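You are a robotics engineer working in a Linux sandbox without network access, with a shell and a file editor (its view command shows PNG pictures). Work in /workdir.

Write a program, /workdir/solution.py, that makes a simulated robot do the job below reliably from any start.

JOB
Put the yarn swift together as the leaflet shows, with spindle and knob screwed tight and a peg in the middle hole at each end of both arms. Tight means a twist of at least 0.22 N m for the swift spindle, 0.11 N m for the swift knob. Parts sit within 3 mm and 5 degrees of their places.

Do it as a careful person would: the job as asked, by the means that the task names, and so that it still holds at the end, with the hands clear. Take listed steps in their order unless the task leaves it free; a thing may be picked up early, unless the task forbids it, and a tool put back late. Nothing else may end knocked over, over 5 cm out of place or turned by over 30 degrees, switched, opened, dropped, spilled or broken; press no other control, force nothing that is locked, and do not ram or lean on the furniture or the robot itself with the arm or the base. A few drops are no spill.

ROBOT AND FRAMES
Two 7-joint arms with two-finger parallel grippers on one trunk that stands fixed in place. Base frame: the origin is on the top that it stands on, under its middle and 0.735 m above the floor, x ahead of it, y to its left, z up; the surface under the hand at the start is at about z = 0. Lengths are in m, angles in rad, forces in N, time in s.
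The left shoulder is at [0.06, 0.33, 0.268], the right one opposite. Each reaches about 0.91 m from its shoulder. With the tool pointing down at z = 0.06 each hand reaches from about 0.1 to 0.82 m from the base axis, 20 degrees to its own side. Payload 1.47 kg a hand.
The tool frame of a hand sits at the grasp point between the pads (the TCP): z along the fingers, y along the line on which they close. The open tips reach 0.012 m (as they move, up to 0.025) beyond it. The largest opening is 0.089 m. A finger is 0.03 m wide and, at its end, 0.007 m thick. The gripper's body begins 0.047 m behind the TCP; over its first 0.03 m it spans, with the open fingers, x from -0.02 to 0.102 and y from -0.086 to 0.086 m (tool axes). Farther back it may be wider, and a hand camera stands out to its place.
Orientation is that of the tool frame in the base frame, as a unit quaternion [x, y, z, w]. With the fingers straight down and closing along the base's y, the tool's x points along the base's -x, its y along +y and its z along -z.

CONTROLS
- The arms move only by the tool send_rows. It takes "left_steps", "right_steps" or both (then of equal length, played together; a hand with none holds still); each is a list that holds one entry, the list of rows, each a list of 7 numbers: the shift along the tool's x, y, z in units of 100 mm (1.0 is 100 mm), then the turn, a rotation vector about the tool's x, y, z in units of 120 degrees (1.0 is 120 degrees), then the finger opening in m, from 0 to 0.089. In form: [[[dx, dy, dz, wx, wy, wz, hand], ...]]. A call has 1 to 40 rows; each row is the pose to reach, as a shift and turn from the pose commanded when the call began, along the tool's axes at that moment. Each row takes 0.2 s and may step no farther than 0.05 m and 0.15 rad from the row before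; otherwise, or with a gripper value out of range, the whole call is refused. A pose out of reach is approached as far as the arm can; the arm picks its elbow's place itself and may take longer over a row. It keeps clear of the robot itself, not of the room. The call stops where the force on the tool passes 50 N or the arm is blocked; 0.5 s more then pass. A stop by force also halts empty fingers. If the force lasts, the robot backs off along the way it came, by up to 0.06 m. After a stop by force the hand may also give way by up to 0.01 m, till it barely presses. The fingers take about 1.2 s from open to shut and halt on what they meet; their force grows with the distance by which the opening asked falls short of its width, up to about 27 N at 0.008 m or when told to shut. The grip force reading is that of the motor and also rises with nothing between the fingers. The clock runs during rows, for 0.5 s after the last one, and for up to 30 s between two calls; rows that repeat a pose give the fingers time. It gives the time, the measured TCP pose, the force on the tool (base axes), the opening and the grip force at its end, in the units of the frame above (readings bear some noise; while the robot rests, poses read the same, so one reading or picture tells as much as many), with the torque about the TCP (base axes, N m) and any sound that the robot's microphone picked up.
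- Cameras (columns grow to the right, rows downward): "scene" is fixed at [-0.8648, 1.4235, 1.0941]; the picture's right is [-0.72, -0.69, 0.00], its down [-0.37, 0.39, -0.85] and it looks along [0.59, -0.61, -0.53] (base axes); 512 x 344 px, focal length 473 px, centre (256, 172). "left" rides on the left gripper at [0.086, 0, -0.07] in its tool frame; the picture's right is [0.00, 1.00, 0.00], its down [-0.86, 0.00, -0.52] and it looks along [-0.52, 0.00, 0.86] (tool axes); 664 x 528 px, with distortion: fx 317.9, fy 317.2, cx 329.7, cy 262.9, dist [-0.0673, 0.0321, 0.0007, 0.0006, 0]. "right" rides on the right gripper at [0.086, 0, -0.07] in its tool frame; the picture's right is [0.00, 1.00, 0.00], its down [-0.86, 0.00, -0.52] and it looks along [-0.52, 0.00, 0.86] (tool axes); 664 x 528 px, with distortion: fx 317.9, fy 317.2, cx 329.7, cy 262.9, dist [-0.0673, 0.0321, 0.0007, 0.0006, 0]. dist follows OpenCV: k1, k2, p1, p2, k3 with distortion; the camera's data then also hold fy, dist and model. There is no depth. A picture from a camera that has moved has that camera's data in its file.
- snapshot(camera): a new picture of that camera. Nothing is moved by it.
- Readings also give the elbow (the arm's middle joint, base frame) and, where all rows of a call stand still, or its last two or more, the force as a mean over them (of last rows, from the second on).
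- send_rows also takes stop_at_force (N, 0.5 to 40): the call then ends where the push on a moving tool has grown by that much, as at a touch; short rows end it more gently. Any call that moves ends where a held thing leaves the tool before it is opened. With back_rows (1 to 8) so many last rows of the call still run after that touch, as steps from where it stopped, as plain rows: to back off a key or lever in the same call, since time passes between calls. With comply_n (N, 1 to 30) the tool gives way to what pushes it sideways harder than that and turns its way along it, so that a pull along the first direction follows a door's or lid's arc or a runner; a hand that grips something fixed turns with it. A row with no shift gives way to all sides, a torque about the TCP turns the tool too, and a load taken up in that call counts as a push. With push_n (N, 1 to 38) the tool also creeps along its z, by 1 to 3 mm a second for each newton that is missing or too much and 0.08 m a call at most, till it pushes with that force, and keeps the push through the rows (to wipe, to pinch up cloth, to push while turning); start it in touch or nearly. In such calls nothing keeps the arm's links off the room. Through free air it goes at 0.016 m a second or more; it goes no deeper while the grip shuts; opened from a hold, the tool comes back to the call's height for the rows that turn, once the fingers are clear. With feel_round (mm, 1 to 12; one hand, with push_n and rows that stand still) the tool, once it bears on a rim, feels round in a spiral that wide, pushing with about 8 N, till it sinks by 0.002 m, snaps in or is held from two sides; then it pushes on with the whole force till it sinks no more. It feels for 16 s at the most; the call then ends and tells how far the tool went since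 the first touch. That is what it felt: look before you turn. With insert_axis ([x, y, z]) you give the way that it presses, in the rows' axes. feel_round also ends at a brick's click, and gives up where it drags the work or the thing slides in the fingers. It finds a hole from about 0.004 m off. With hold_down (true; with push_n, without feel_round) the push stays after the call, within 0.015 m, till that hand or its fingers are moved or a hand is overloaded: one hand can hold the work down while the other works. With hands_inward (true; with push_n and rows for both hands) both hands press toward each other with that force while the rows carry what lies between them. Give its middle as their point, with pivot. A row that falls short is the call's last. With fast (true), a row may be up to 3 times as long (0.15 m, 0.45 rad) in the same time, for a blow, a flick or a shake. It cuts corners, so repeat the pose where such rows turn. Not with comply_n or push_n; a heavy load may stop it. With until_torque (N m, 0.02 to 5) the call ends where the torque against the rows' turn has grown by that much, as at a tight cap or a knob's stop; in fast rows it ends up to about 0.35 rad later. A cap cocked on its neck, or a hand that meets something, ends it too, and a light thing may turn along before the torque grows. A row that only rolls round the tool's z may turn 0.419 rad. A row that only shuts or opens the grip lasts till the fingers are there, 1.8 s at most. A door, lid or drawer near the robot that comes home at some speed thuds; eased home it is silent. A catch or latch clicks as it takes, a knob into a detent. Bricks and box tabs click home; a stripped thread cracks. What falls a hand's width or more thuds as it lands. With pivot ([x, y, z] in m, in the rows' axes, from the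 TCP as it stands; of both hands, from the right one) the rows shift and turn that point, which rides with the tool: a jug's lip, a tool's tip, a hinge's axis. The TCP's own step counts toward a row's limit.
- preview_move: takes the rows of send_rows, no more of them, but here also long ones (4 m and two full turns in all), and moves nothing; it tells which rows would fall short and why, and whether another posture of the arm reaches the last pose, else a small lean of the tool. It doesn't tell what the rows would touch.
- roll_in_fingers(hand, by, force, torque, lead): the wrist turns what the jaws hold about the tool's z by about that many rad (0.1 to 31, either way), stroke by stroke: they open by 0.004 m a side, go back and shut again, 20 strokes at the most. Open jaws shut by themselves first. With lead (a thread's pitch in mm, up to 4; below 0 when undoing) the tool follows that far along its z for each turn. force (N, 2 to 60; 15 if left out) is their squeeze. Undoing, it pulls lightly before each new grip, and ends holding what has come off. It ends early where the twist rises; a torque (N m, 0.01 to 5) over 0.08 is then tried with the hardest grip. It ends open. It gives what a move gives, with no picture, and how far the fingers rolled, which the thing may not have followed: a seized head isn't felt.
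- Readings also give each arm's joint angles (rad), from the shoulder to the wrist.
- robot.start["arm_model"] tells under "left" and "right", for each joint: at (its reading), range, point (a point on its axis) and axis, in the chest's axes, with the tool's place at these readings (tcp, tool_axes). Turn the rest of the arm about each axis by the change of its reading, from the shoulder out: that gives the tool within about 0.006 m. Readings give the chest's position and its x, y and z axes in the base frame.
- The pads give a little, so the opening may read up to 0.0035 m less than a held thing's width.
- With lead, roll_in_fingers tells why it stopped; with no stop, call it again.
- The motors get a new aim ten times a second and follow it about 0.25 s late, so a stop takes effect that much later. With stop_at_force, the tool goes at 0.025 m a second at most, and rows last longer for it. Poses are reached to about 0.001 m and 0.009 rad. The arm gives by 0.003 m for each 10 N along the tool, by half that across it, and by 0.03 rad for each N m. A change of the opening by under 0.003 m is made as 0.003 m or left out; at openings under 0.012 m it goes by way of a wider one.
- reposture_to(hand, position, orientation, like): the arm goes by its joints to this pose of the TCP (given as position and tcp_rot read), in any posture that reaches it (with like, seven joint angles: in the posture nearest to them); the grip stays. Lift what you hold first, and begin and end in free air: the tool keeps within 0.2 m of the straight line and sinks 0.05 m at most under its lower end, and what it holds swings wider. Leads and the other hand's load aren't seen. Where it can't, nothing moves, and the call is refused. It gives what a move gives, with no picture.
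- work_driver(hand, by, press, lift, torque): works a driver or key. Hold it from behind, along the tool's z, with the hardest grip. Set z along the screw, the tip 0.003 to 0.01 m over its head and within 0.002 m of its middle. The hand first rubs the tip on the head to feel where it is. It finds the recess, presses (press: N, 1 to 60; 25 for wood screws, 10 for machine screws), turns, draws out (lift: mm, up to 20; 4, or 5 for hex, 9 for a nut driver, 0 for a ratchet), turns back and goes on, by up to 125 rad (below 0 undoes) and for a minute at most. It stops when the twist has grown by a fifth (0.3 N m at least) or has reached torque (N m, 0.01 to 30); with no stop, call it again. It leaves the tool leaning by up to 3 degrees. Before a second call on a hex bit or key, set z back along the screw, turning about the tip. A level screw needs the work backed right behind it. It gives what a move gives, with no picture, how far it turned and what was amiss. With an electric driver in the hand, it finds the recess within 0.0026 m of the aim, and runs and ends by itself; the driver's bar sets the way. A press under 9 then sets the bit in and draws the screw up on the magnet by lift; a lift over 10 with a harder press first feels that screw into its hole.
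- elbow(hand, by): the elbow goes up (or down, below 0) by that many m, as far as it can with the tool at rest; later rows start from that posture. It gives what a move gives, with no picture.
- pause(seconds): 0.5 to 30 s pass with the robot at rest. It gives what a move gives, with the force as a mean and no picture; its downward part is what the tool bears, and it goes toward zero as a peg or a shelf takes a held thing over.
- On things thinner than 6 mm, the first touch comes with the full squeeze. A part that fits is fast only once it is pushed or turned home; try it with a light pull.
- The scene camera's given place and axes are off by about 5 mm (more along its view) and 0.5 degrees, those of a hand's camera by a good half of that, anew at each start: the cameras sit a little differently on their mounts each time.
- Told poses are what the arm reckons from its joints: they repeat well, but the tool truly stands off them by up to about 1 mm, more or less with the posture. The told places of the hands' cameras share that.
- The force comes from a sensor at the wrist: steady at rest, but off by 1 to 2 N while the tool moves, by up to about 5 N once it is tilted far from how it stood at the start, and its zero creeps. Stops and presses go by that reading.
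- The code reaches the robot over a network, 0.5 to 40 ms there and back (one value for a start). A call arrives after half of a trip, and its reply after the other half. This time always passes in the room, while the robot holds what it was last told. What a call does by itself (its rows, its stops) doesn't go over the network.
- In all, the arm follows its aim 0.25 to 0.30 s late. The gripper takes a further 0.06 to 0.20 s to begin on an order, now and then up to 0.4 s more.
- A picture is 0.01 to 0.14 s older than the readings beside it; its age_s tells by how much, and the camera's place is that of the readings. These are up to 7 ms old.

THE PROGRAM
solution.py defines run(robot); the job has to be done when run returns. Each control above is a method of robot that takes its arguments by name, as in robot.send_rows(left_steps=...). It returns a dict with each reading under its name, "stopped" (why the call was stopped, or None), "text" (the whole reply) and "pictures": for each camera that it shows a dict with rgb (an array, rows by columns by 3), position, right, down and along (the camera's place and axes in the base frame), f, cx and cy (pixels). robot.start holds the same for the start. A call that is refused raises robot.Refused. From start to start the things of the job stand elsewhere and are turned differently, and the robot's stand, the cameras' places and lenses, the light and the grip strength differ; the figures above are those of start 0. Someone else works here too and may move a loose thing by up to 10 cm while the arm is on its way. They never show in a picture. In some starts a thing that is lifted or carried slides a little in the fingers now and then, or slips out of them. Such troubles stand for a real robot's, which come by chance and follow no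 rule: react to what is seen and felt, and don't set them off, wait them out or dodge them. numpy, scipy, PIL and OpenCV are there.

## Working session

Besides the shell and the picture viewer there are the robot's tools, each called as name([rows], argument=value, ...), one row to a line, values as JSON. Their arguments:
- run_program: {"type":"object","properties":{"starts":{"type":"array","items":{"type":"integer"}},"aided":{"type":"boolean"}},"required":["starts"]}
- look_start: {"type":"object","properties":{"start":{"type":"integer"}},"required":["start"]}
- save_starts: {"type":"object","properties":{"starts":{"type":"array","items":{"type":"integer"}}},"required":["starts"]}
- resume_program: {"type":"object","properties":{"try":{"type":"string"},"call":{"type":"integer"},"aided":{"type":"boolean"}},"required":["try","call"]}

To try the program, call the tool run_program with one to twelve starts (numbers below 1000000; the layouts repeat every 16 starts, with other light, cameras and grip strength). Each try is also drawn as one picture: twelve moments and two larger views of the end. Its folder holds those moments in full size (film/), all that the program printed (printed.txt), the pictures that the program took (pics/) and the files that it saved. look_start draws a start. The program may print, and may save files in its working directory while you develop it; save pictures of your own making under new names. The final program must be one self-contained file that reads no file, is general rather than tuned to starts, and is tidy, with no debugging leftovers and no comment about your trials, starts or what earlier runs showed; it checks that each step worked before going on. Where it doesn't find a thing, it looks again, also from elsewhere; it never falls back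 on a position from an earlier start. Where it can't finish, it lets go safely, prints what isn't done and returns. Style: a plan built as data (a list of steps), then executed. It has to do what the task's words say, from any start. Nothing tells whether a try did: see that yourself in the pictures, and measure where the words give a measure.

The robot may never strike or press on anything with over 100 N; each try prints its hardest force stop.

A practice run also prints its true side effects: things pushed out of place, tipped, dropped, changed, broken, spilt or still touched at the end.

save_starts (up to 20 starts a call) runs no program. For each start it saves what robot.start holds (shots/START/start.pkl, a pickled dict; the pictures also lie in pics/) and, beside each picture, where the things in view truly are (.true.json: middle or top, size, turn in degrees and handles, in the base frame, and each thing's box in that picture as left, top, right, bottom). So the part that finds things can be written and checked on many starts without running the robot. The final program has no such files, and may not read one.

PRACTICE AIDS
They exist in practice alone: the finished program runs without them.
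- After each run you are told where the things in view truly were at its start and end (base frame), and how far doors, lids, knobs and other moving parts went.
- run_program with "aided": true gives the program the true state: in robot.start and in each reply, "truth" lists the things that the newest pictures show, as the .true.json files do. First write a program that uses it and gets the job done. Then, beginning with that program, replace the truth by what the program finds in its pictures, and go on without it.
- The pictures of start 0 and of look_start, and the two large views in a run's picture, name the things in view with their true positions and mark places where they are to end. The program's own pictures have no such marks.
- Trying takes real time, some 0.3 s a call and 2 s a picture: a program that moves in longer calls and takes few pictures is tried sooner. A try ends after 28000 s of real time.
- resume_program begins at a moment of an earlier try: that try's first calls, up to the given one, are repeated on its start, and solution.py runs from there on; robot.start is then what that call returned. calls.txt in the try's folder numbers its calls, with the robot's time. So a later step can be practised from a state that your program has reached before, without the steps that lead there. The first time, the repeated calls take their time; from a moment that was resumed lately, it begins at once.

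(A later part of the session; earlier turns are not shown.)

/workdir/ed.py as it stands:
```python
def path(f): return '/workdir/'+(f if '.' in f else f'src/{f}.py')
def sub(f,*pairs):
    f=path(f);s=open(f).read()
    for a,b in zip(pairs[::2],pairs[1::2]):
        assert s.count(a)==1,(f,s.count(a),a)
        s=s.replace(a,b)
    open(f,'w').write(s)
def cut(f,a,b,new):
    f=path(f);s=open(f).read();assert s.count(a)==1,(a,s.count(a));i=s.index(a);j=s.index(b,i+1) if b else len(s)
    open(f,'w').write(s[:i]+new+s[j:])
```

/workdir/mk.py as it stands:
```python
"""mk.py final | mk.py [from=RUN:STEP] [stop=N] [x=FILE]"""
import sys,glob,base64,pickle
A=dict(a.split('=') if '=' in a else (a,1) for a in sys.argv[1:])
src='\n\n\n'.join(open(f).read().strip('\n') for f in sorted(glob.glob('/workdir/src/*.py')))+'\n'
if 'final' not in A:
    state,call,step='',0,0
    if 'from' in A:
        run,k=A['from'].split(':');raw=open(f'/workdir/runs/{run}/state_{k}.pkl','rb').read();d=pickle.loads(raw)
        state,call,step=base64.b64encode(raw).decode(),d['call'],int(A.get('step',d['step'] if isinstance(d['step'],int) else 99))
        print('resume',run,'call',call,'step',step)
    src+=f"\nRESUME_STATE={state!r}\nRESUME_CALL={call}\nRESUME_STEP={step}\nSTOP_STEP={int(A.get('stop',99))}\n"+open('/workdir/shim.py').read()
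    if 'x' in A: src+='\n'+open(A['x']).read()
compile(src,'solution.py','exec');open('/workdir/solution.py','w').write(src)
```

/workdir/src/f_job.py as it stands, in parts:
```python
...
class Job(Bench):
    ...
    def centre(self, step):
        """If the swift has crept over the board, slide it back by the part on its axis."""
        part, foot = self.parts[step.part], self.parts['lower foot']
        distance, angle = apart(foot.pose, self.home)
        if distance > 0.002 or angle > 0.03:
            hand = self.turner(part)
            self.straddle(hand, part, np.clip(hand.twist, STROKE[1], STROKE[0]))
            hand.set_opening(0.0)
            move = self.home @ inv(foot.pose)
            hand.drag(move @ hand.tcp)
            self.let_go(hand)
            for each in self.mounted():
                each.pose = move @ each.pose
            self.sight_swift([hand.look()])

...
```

run_program(starts=[64,65,66,67,68,69,70,71,72,73,74,75])

```text
start 64: the program ran to its end; ended at 1213 s after 561 calls; force stops 0; side effects: none; picture: runs/041_start64/film.png
truly, at the start (base frame, m): upper swift foot middle [0.28, 0.614, 0.019], turned -106.0 degrees; bearing ring middle [0.094, 0.521, 0.004], turned 94.0 degrees; bearing ring middle [0.038, 0.538, 0.004], turned -152.0 degrees; swift arm middle [0.394, 0.492, 0.018], turned -84.0 degrees; swift arm middle [0.405, -0.045, 0.018], turned -90.0 degrees; swift peg middle [0.29, -0.06, 0.062], turned -90.0 degrees; swift peg middle [0.29, -0.108, 0.062], turned -90.0 degrees; swift peg middle [0.29, -0.156, 0.062], turned -90.0 degrees; swift peg middle [0.29, -0.204, 0.062], turned -90.0 degrees; swift spindle middle [0.211, 0.286, 0.026], turned -87.0 degrees; swift knob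 middle [0.232, -0.086, 0.021], turned -77.0 degrees; yarn swift leaflet middle [0.569, 0.268, 0.133], turned -90.0 degrees; lower swift foot middle [0.29, 0.2, 0.02], turned -90.0 degrees; green work board middle [0.29, 0.2, 0.014], turned -90.0 degrees
truly, at the end (base frame, m): upper swift foot middle [0.29, 0.2, 0.02], turned -180.0 degrees; bearing ring middle [0.29, 0.2, 0.085], turned 83.0 degrees; swift arm middle [0.29, 0.2, 0.072], turned -91.0 degrees; swift arm middle [0.29, 0.2, 0.072], turned 0.0 degrees; swift peg middle [0.289, 0.055, 0.115], turned -134.0 degrees; swift peg middle [0.292, 0.345, 0.115], turned -26.0 degrees; swift peg middle [0.145, 0.201, 0.115], turned 179.0 degrees; swift peg middle [0.435, 0.2, 0.115], turned -116.0 degrees; swift spindle middle [0.29, 0.2, 0.057], turned -178.0 degrees; swift knob middle [0.29, 0.2, 0.102], turned -179.0 degrees
The swift is put together.

start 65: the program ran to its end; ended at 1145 s after 550 calls; force stops 0; side effects: none; picture: runs/041_start65/film.png
truly, at the start (base frame, m): upper swift foot middle [0.349, 0.376, 0.019], turned 65.0 degrees; bearing ring middle [0.245, 0.327, 0.013], turned 41.0 degrees; bearing ring middle [0.178, 0.334, 0.009], turned -132.0 degrees; swift arm middle [0.455, 0.195, 0.018], turned -90.0 degrees; swift arm middle [0.455, -0.295, 0.018], turned -90.0 degrees; swift peg middle [0.34, -0.31, 0.062], turned -90.0 degrees; swift peg middle [0.34, -0.358, 0.062], turned -90.0 degrees; swift peg middle [0.34, -0.406, 0.062], turned -90.0 degrees; swift peg middle [0.34, -0.454, 0.062], turned -90.0 degrees; swift spindle middle [0.214, 0.096, 0.026], turned -78.0 degrees; swift knob middle [0.244, -0.331, 0.021], turned -78.0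 degrees; yarn swift leaflet middle [0.616, -0.145, 0.133], turned -92.0 degrees; lower swift foot middle [0.34, -0.05, 0.02], turned -90.0 degrees; green work board middle [0.34, -0.05, 0.014], turned -90.0 degrees
truly, at the end (base frame, m): upper swift foot middle [0.34, -0.049, 0.02], turned 0.0 degrees; bearing ring middle [0.34, -0.049, 0.085], turned -134.0 degrees; swift arm middle [0.34, -0.049, 0.072], turned -90.0 degrees; swift arm middle [0.34, -0.049, 0.072], turned -180.0 degrees; swift peg middle [0.196, -0.049, 0.115], turned -2.0 degrees; swift peg middle [0.34, 0.095, 0.115], turned -86.0 degrees; swift peg middle [0.342, -0.194, 0.115], turned -76.0 degrees; swift peg middle [0.486, -0.048, 0.115], turned 18.0 degrees; swift spindle middle [0.34, -0.049, 0.057], turned -13.0 degrees; swift knob middle [0.34, -0.049, 0.102], turned 37.0 degrees
The swift is put together.

start 66: the program ran to its end; ended at 989 s after 475 calls; force stops 0; side effects: none; picture: runs/041_start66/film.png
truly, at the start (base frame, m): upper swift foot middle [0.192, 0.233, 0.02], turned -88.0 degrees; bearing ring middle [0.158, 0.517, 0.013], turned -175.0 degrees; bearing ring middle [0.037, 0.532, 0.004], turned 64.0 degrees; swift arm middle [0.363, 0.5, 0.018], turned -82.0 degrees; swift arm middle [0.405, -0.045, 0.018], turned -90.0 degrees; swift peg middle [0.29, -0.06, 0.062], turned -90.0 degrees; swift peg middle [0.29, -0.108, 0.062], turned -90.0 degrees; swift peg middle [0.29, -0.156, 0.062], turned -90.0 degrees; swift peg middle [0.29, -0.204, 0.062], turned -90.0 degrees; swift spindle middle [0.265, 0.505, 0.026], turned 170.0 degrees; swift knob middle [0.212, -0.082, 0.021], turned 158.0 degrees; yarn swift leaflet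 middle [0.564, 0.216, 0.133], turned -92.0 degrees; lower swift foot middle [0.29, 0.2, 0.02], turned -90.0 degrees; green work board middle [0.29, 0.2, 0.014], turned -90.0 degrees
truly, at the end (base frame, m): upper swift foot middle [0.29, 0.199, 0.02], turned 0.0 degrees; bearing ring middle [0.29, 0.199, 0.085], turned 53.0 degrees; swift arm middle [0.29, 0.199, 0.072], turned -90.0 degrees; swift arm middle [0.29, 0.2, 0.072], turned 0.0 degrees; swift peg middle [0.145, 0.199, 0.115], turned -117.0 degrees; swift peg middle [0.289, 0.344, 0.115], turned -28.0 degrees; swift peg middle [0.29, 0.055, 0.115], turned -119.0 degrees; swift peg middle [0.435, 0.2, 0.115], turned -121.0 degrees; swift spindle middle [0.29, 0.199, 0.057], turned -126.0 degrees; swift knob middle [0.29, 0.199, 0.102], turned 38.0 degrees
The swift is put together.

start 67: the program ran to its end; ended at 1232 s after 590 calls; force stops 0; side effects: none; picture: runs/041_start67/film.png
truly, at the start (base frame, m): upper swift foot middle [0.298, 0.387, 0.018], turned -85.0 degrees; bearing ring middle [0.199, 0.237, 0.013], turned -158.0 degrees; bearing ring middle [0.185, 0.288, 0.011], turned -176.0 degrees; swift arm middle [0.455, 0.195, 0.018], turned -90.0 degrees; swift arm middle [0.455, -0.295, 0.018], turned -90.0 degrees; swift peg middle [0.34, -0.31, 0.062], turned -90.0 degrees; swift peg middle [0.34, -0.358, 0.062], turned -90.0 degrees; swift peg middle [0.34, -0.406, 0.062], turned -90.0 degrees; swift peg middle [0.34, -0.454, 0.062], turned -90.0 degrees; swift spindle middle [0.28, 0.114, 0.026], turned -1.0 degrees; swift knob middle [0.26, -0.351, 0.021], turned 46.0 degrees; lower swift foot middle [0.34, -0.05, 0.02], turned -90.0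 degrees; green work board middle [0.34, -0.05, 0.014], turned -90.0 degrees; yarn swift leaflet middle [0.61, -0.085, 0.133], turned -88.0 degrees
truly, at the end (base frame, m): upper swift foot middle [0.337, -0.05, 0.02], turned 0.0 degrees; bearing ring middle [0.338, -0.05, 0.085], turned -84.0 degrees; swift arm middle [0.338, -0.05, 0.072], turned -91.0 degrees; swift arm middle [0.338, -0.05, 0.072], turned 179.0 degrees; swift peg middle [0.483, -0.052, 0.115], turned -1.0 degrees; swift peg middle [0.339, 0.095, 0.115], turned -88.0 degrees; swift peg middle [0.336, -0.195, 0.115], turned -76.0 degrees; swift peg middle [0.193, -0.048, 0.115], turned 16.0 degrees; swift spindle middle [0.337, -0.05, 0.057], turned 133.0 degrees; swift knob middle [0.337, -0.05, 0.102], turned -2.0 degrees
The swift is put together.

start 68: the program ran to its end; ended at 1237 s after 589 calls; force stops 0; side effects: none; picture: runs/041_start68/film.png
truly, at the start (base frame, m): upper swift foot middle [0.401, 0.27, 0.02], turned -89.0 degrees; bearing ring middle [0.172, 0.353, 0.004], turned -43.0 degrees; swift arm middle [0.455, 0.295, 0.018], turned -90.0 degrees; swift arm middle [0.455, -0.195, 0.018], turned -90.0 degrees; swift peg middle [0.34, -0.21, 0.062], turned -90.0 degrees; swift peg middle [0.34, -0.258, 0.062], turned -90.0 degrees; swift peg middle [0.34, -0.306, 0.062], turned -90.0 degrees; swift peg middle [0.34, -0.354, 0.062], turned -90.0 degrees; swift spindle middle [0.194, 0.178, 0.026], turned -160.0 degrees; swift knob middle [0.232, -0.228, 0.021], turned -117.0 degrees; lower swift foot middle [0.34, 0.05, 0.02], turned -90.0 degrees; green work board middle [0.34, 0.05, 0.014], turned -90.0 degrees; yarn swift leaflet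 middle [0.612, 0.068, 0.133], turned -87.0 degrees
truly, at the end (base frame, m): upper swift foot middle [0.34, 0.05, 0.02], turned 0.0 degrees; swift arm middle [0.34, 0.05, 0.072], turned -90.0 degrees; swift arm middle [0.34, 0.05, 0.072], turned 180.0 degrees; swift peg middle [0.341, 0.195, 0.115], turned -18.0 degrees; swift peg middle [0.196, 0.051, 0.115], turned -22.0 degrees; swift peg middle [0.485, 0.05, 0.115], turned -12.0 degrees; swift peg middle [0.34, -0.094, 0.115], turned -85.0 degrees; swift knob middle [0.34, 0.05, 0.102], turned 36.0 degrees
The swift is put together.

start 69: the program ran to its end; ended at 1236 s after 592 calls; force stops 0; side effects: none; picture: runs/041_start69/film.png
truly, at the start (base frame, m): upper swift foot middle [0.355, 0.25, 0.02], turned -90.0 degrees; swift arm middle [0.426, 0.245, 0.018], turned -85.0 degrees; swift arm middle [0.455, -0.295, 0.018], turned -90.0 degrees; swift peg middle [0.34, -0.31, 0.062], turned -90.0 degrees; swift peg middle [0.34, -0.358, 0.062], turned -90.0 degrees; swift peg middle [0.34, -0.406, 0.062], turned -90.0 degrees; swift peg middle [0.34, -0.454, 0.062], turned -90.0 degrees; swift spindle middle [0.111, 0.081, 0.017], turned -138.0 degrees; swift knob middle [0.245, -0.35, 0.021], turned -90.0 degrees; yarn swift leaflet middle [0.608, -0.044, 0.133], turned -90.0 degrees; lower swift foot middle [0.34, -0.05, 0.02], turned -90.0 degrees; green work board middle [0.34, -0.05, 0.014], turned -90.0 degrees
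truly, at the end (base frame, m): upper swift foot middle [0.339, -0.048, 0.02], turned 0.0 degrees; bearing ring middle [0.339, -0.048, 0.085], turned 32.0 degrees; swift arm middle [0.339, -0.048, 0.072], turned -91.0 degrees; swift arm middle [0.339, -0.048, 0.072], turned 179.0 degrees; swift peg middle [0.485, -0.051, 0.115], turned -2.0 degrees; swift peg middle [0.341, 0.097, 0.115], turned -87.0 degrees; swift peg middle [0.338, -0.193, 0.115], turned -77.0 degrees; swift peg middle [0.195, -0.045, 0.115], turned 24.0 degrees; swift spindle middle [0.339, -0.048, 0.057], turned 126.0 degrees; swift knob middle [0.339, -0.048, 0.102], turned 164.0 degrees
put upper ring: no hand has a free way to the upper ring
The swift is put together.

start 70: the program ran to its end; ended at 1159 s after 553 calls; force stops 0; side effects: none; picture: runs/041_start70/film.png
truly, at the start (base frame, m): upper swift foot middle [0.298, 0.448, 0.02], turned -2.0 degrees; bearing ring middle [0.156, 0.381, 0.004], turned -168.0 degrees; bearing ring middle [0.246, 0.382, 0.013], turned -127.0 degrees; swift arm middle [0.455, 0.295, 0.018], turned -90.0 degrees; swift arm middle [0.455, -0.195, 0.018], turned -90.0 degrees; swift peg middle [0.34, -0.21, 0.062], turned -90.0 degrees; swift peg middle [0.34, -0.258, 0.062], turned -90.0 degrees; swift peg middle [0.34, -0.306, 0.062], turned -90.0 degrees; swift peg middle [0.34, -0.354, 0.062], turned -90.0 degrees; swift spindle middle [0.253, 0.245, 0.026], turned -29.0 degrees; swift knob middle [0.227, -0.245, 0.021], turned -35.0 degrees; lower swift foot middle [0.34, 0.05, 0.02], turned -90.0 degrees; green work board middle [0.34, 0.05, 0.014], turned -90.0 degrees; yarn swift leaflet middle [0.612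, 0.032, 0.133], turned -89.0 degrees
truly, at the end (base frame, m): upper swift foot middle [0.339, 0.05, 0.02], turned 179.0 degrees; swift arm middle [0.34, 0.05, 0.072], turned -91.0 degrees; swift arm middle [0.34, 0.049, 0.072], turned 179.0 degrees; swift peg middle [0.342, 0.194, 0.115], turned -30.0 degrees; swift peg middle [0.195, 0.052, 0.115], turned -15.0 degrees; swift peg middle [0.485, 0.048, 0.115], turned -14.0 degrees; swift peg middle [0.339, -0.095, 0.115], turned -88.0 degrees; swift knob middle [0.34, 0.05, 0.102], turned 132.0 degrees
The swift is put together.

start 71: the program ran to its end; ended at 1175 s after 566 calls; force stops 0; side effects: none; picture: runs/041_start71/film.png
truly, at the start (base frame, m): upper swift foot middle [0.322, 0.454, 0.019], turned -99.0 degrees; bearing ring middle [0.159, 0.334, 0.013], turned 66.0 degrees; swift arm middle [0.405, 0.295, 0.018], turned -90.0 degrees; swift arm middle [0.405, -0.195, 0.018], turned -90.0 degrees; swift peg middle [0.29, -0.21, 0.062], turned -90.0 degrees; swift peg middle [0.29, -0.258, 0.062], turned -90.0 degrees; swift peg middle [0.29, -0.306, 0.062], turned -90.0 degrees; swift peg middle [0.29, -0.354, 0.062], turned -90.0 degrees; swift spindle middle [0.187, 0.142, 0.026], turned -40.0 degrees; swift knob middle [0.195, -0.25, 0.021], turned -90.0 degrees; yarn swift leaflet middle [0.56, 0.05, 0.133], turned -90.0 degrees; lower swift foot middle [0.29, 0.05, 0.02], turned -90.0 degrees; green work board middle [0.29, 0.05, 0.014], turned -90.0 degrees
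truly, at the end (base frame, m): upper swift foot middle [0.29, 0.05, 0.02], turned -180.0 degrees; swift arm middle [0.29, 0.051, 0.072], turned -90.0 degrees; swift arm middle [0.29, 0.05, 0.072], turned 0.0 degrees; swift peg middle [0.29, 0.195, 0.115], turned -26.0 degrees; swift peg middle [0.291, -0.094, 0.115], turned -108.0 degrees; swift peg middle [0.145, 0.052, 0.115], turned -1.0 degrees; swift peg middle [0.436, 0.049, 0.115], turned 2.0 degrees; swift knob middle [0.29, 0.05, 0.102], turned 110.0 degrees
The swift is put together.

start 72: the program ran to its end; ended at 1131 s after 541 calls; force stops 0; side effects: none; picture: runs/041_start72/film.png
truly, at the start (base frame, m): upper swift foot middle [0.358, 0.443, 0.02], turned 113.0 degrees; bearing ring middle [0.111, 0.545, 0.004], turned -33.0 degrees; bearing ring middle [0.226, 0.554, 0.013], turned -36.0 degrees; swift arm middle [0.455, 0.345, 0.018], turned -90.0 degrees; swift arm middle [0.455, -0.145, 0.018], turned -90.0 degrees; swift peg middle [0.34, -0.16, 0.062], turned -90.0 degrees; swift peg middle [0.34, -0.208, 0.062], turned -90.0 degrees; swift peg middle [0.34, -0.256, 0.062], turned -90.0 degrees; swift peg middle [0.34, -0.304, 0.062], turned -90.0 degrees; swift spindle middle [0.268, 0.196, 0.026], turned -7.0 degrees; swift knob middle [0.245, -0.2, 0.021], turned -90.0 degrees; lower swift foot middle [0.34, 0.1, 0.02], turned -90.0 degrees; green work board middle [0.34, 0.1, 0.014], turned -90.0 degrees; yarn swift leaflet middle [0.609, 0.208, 0.133], turned -91.0 degrees
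truly, at the end (base frame, m): upper swift foot middle [0.34, 0.101, 0.02], turned -179.0 degrees; bearing ring middle [0.34, 0.102, 0.085], turned -37.0 degrees; swift arm middle [0.34, 0.102, 0.072], turned -90.0 degrees; swift arm middle [0.34, 0.102, 0.072], turned 0.0 degrees; swift peg middle [0.195, 0.102, 0.115], turned -27.0 degrees; swift peg middle [0.341, -0.044, 0.115], turned -107.0 degrees; swift peg middle [0.485, 0.102, 0.115], turned 46.0 degrees; swift spindle middle [0.34, 0.101, 0.057], turned 154.0 degrees; swift knob middle [0.34, 0.101, 0.102], turned 81.0 degrees
The swift is put together.

start 73: the program ran to its end; ended at 1273 s after 638 calls; force stops 0; side effects: none; picture: runs/041_start73/film.png
truly, at the start (base frame, m): upper swift foot middle [0.303, 0.525, 0.019], turned -63.0 degrees; bearing ring middle [0.187, 0.552, 0.012], turned 65.0 degrees; swift arm middle [0.455, 0.345, 0.018], turned -90.0 degrees; swift arm middle [0.455, -0.145, 0.018], turned -90.0 degrees; swift peg middle [0.34, -0.16, 0.062], turned -90.0 degrees; swift peg middle [0.34, -0.208, 0.062], turned -90.0 degrees; swift peg middle [0.34, -0.256, 0.062], turned -90.0 degrees; swift peg middle [0.34, -0.304, 0.062], turned -90.0 degrees; swift spindle middle [0.21, 0.281, 0.026], turned 82.0 degrees; swift knob middle [0.205, -0.187, 0.021], turned 47.0 degrees; yarn swift leaflet middle [0.623, 0.064, 0.133], turned -90.0 degrees; lower swift foot middle [0.34, 0.1, 0.02], turned -90.0 degrees; green work board middle [0.34, 0.1, 0.014], turned -90.0 degrees
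truly, at the end (base frame, m): upper swift foot middle [0.34, 0.101, 0.02], turned -179.0 degrees; bearing ring middle [0.341, 0.101, 0.085], turned 14.0 degrees; swift arm middle [0.341, 0.101, 0.072], turned -90.0 degrees; swift arm middle [0.341, 0.101, 0.072], turned -1.0 degrees; swift peg middle [0.342, 0.245, 0.115], turned -36.0 degrees; swift peg middle [0.486, 0.099, 0.115], turned -116.0 degrees; swift peg middle [0.196, 0.102, 0.115], turned -19.0 degrees; swift peg middle [0.34, -0.044, 0.115], turned -89.0 degrees; swift spindle middle [0.341, 0.1, 0.057], turned 172.0 degrees; swift knob middle [0.341, 0.1, 0.102], turned -161.0 degrees
put upper foot: the upper foot slipped out of the left hand
put lower ring: the lower ring slipped out of the left hand
The swift is put together.

start 74: the program ran to its end; ended at 1092 s after 553 calls; force stops 0; side effects: none; picture: runs/041_start74/film.png
truly, at the start (base frame, m): upper swift foot middle [0.251, 0.202, 0.02], turned 90.0 degrees; bearing ring middle [0.21, 0.528, 0.013], turned 50.0 degrees; bearing ring middle [0.181, 0.453, 0.009], turned -74.0 degrees; swift arm middle [0.455, 0.395, 0.018], turned -90.0 degrees; swift arm middle [0.455, -0.095, 0.018], turned -90.0 degrees; swift peg middle [0.34, -0.11, 0.062], turned -90.0 degrees; swift peg middle [0.34, -0.158, 0.062], turned -90.0 degrees; swift peg middle [0.34, -0.206, 0.062], turned -90.0 degrees; swift peg middle [0.34, -0.254, 0.062], turned -90.0 degrees; swift spindle middle [0.304, 0.42, 0.026], turned -45.0 degrees; swift knob middle [0.275, -0.147, 0.021], turned -113.0 degrees; lower swift foot middle [0.34, 0.15, 0.02], turned -90.0 degrees; yarn swift leaflet middle [0.614, 0.145, 0.133],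 turned -91.0 degrees; green work board middle [0.34, 0.15, 0.014], turned -90.0 degrees
truly, at the end (base frame, m): upper swift foot middle [0.34, 0.151, 0.02], turned -1.0 degrees; bearing ring middle [0.341, 0.151, 0.085], turned -72.0 degrees; swift arm middle [0.341, 0.151, 0.072], turned -91.0 degrees; swift arm middle [0.341, 0.151, 0.072], turned 0.0 degrees; swift peg middle [0.343, 0.295, 0.115], turned -41.0 degrees; swift peg middle [0.196, 0.151, 0.115], turned -118.0 degrees; swift peg middle [0.486, 0.151, 0.115], turned -118.0 degrees; swift peg middle [0.34, 0.006, 0.115], turned -109.0 degrees; swift spindle middle [0.34, 0.151, 0.057], turned 149.0 degrees; swift knob middle [0.34, 0.151, 0.102], turned 114.0 degrees
The swift is put together.

start 75: the program ran to its end; ended at 1186 s after 643 calls; force stops 0; side effects: none; picture: runs/041_start75/film.png
truly, at the start (base frame, m): upper swift foot middle [0.348, 0.569, 0.019], turned 103.0 degrees; bearing ring middle [0.181, 0.505, 0.01], turned -74.0 degrees; swift arm middle [0.455, 0.395, 0.018], turned -90.0 degrees; swift arm middle [0.455, -0.095, 0.018], turned -90.0 degrees; swift peg middle [0.34, -0.11, 0.062], turned -90.0 degrees; swift peg middle [0.34, -0.158, 0.062], turned -90.0 degrees; swift peg middle [0.34, -0.206, 0.062], turned -90.0 degrees; swift peg middle [0.34, -0.254, 0.062], turned -90.0 degrees; swift spindle middle [0.288, 0.228, 0.026], turned -5.0 degrees; swift knob middle [0.245, -0.15, 0.021], turned -90.0 degrees; lower swift foot middle [0.34, 0.15, 0.02], turned -90.0 degrees; green work board middle [0.34, 0.15, 0.014], turned -90.0 degrees; yarn swift leaflet middle [0.605, 0.132, 0.133], turned -90.0 degrees
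truly, at the end (base frame, m): upper swift foot middle [0.342, 0.15, 0.02], turned 0.0 degrees; bearing ring middle [0.342, 0.15, 0.085], turned -81.0 degrees; swift arm middle [0.342, 0.15, 0.072], turned -91.0 degrees; swift arm middle [0.342, 0.15, 0.072], turned 0.0 degrees; swift peg middle [0.343, 0.294, 0.115], turned -47.0 degrees; swift peg middle [0.197, 0.148, 0.115], turned -117.0 degrees; swift peg middle [0.487, 0.15, 0.115], turned -116.0 degrees; swift peg middle [0.34, 0.005, 0.115], turned -109.0 degrees; swift spindle middle [0.342, 0.15, 0.057], turned 171.0 degrees; swift knob middle [0.342, 0.15, 0.102], turned 94.0 degrees
put peg 3: the peg 3 does not go into its place
The swift is put together.
```

View /workdir/runs/041_start69/film.png

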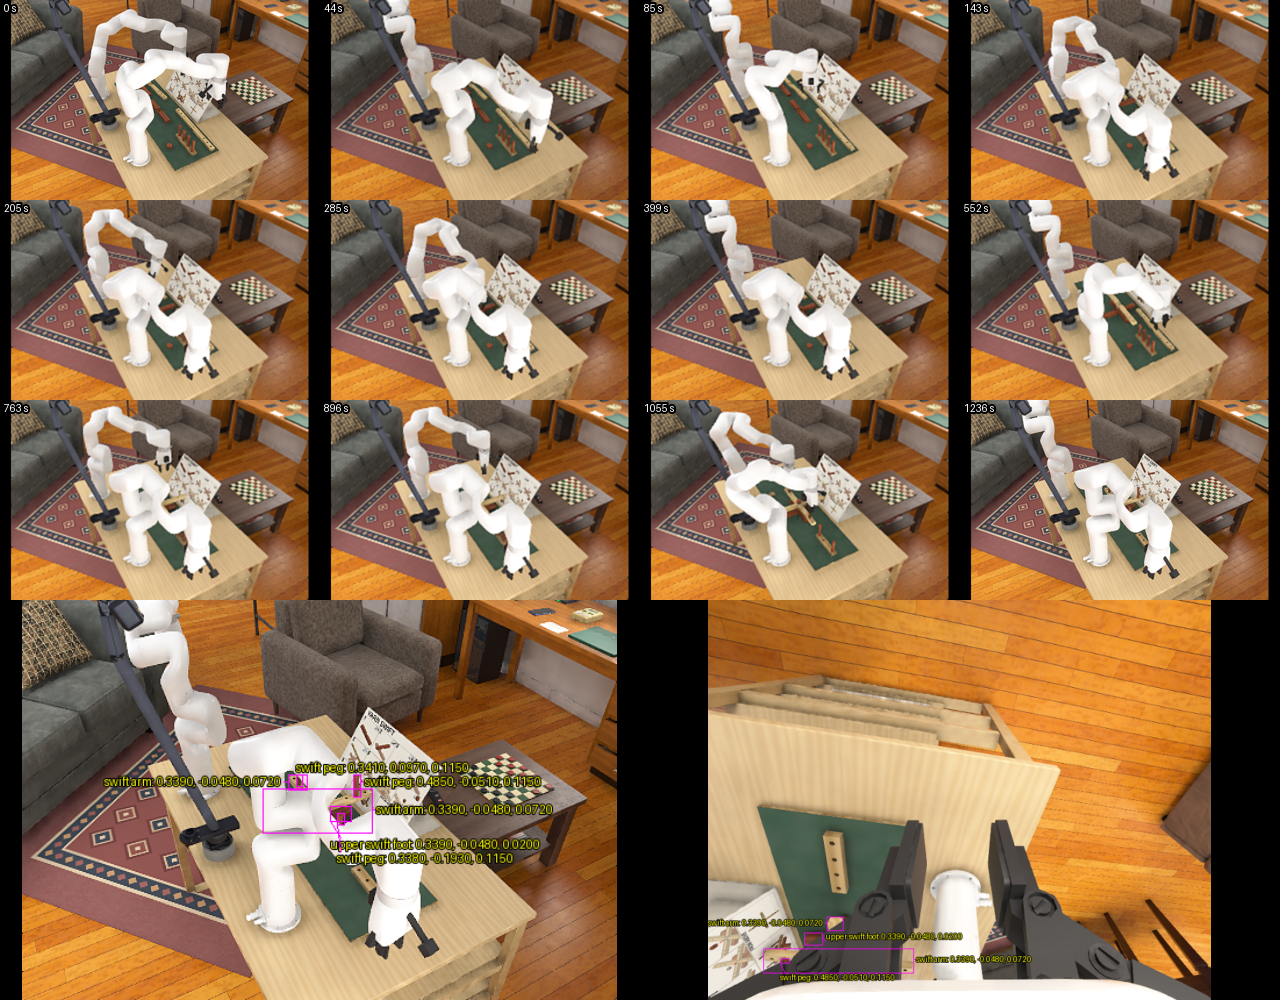

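```bash
cd /workdir && ls runs/041_start69 runs/041_start69/film && ls runs/041_start69/pics | wc -l && sed -n 1,12p runs/041_start69/calls.txt | cut -c1-200; grep -n "until_torque" runs/041_start69/calls.txt | cut -c1-250 | tail -5
```

```text
runs/041_start69:
calls.txt
film
film.png
pics
printed.txt
solution.py

runs/041_start69/film:
00_0s.png
01_44s.png
02_85s.png
03_143s.png
04_205s.png
05_285s.png
06_399s.png
07_552s.png
08_763s.png
09_896s.png
10_1055s.png
11_1236s.png
238
1 4.0 s send_rows
2 8.9 s send_rows
3 13.3 s send_rows
4 13.3 s snapshot
5 15.9 s send_rows
6 15.9 s snapshot
7 18.4 s send_rows
8 18.4 s snapshot
9 21.0 s send_rows
10 21.0 s snapshot
11 26.0 s send_rows
12 28.1 s send_rows
```

```bash
cd /workdir && cat > mont.py <<'EOF'
import sys,glob,cv2,numpy as np
ims=[]
for d in sorted(glob.glob(f'runs/{sys.argv[1]}_*'),key=lambda d:int(d.split('start')[1])):
    f=sorted(glob.glob(d+'/pics/*.png'))[-int(sys.argv[2]) if len(sys.argv)>2 else -1]
    im=cv2.resize(cv2.imread(f),(398,317),interpolation=cv2.INTER_AREA);cv2.putText(im,d.split('start')[1],(5,22),0,.8,(255,255,255),2);ims.append(im)
while len(ims)%4: ims.append(ims[0]*0)
cv2.imwrite('pics/a.png',np.vstack([np.hstack(ims[k:k+4]) for k in range(0,len(ims),4)]))
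EOF
python mont.py 041; ls runs/041_start69/pics | tail -4
```

```text
644_right.json
644_right.png
646_right.json
646_right.png
```

View /workdir/pics/a.png

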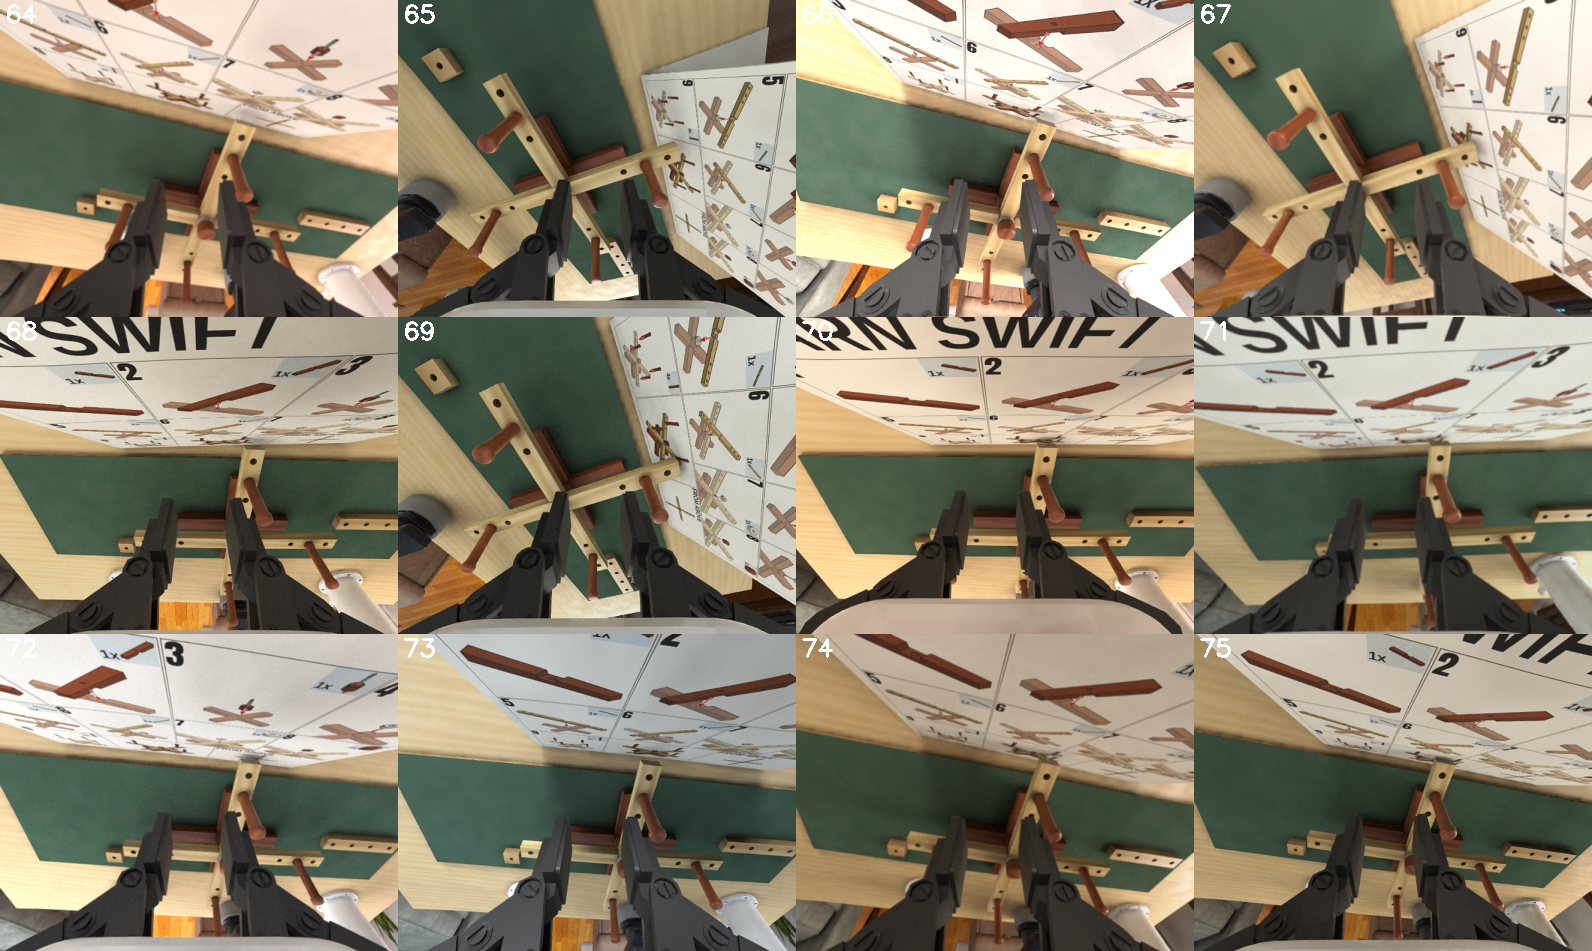

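```bash
cd /workdir && grep -H "slipped" runs/*/printed.txt | sed 's/runs\///; s/\/printed.txt//' | awk -F: '{print $1":"$3}' | sed 's/slipped out.*//' | tr '\n' ';' ; echo; python - <<'EOF'
from ed import *
sub('f_job','if distance > 0.002 or angle > 0.03:','if distance > 0.0015 or angle > 0.03:')
EOF
python mk.py
```

```text
020_start17: the upper foot ;020_start17: the spindle ;020_start25: the spindle ;020_start30: the spindle ;032_start34: the upper foot ;032_start34: the upper foot ;032_start36: the lower ring ;032_start36: the upper ring ;032_start41: the spindle ;032_start41: the lower ring ;032_start44: the upper foot ;032_start44: the upper ring ;032_start45: the upper foot ;037_start47: the lower ring ;037_start51: the upper foot ;037_start51: the upper foot ;041_start73: the upper foot ;041_start73: the lower ring ;
```

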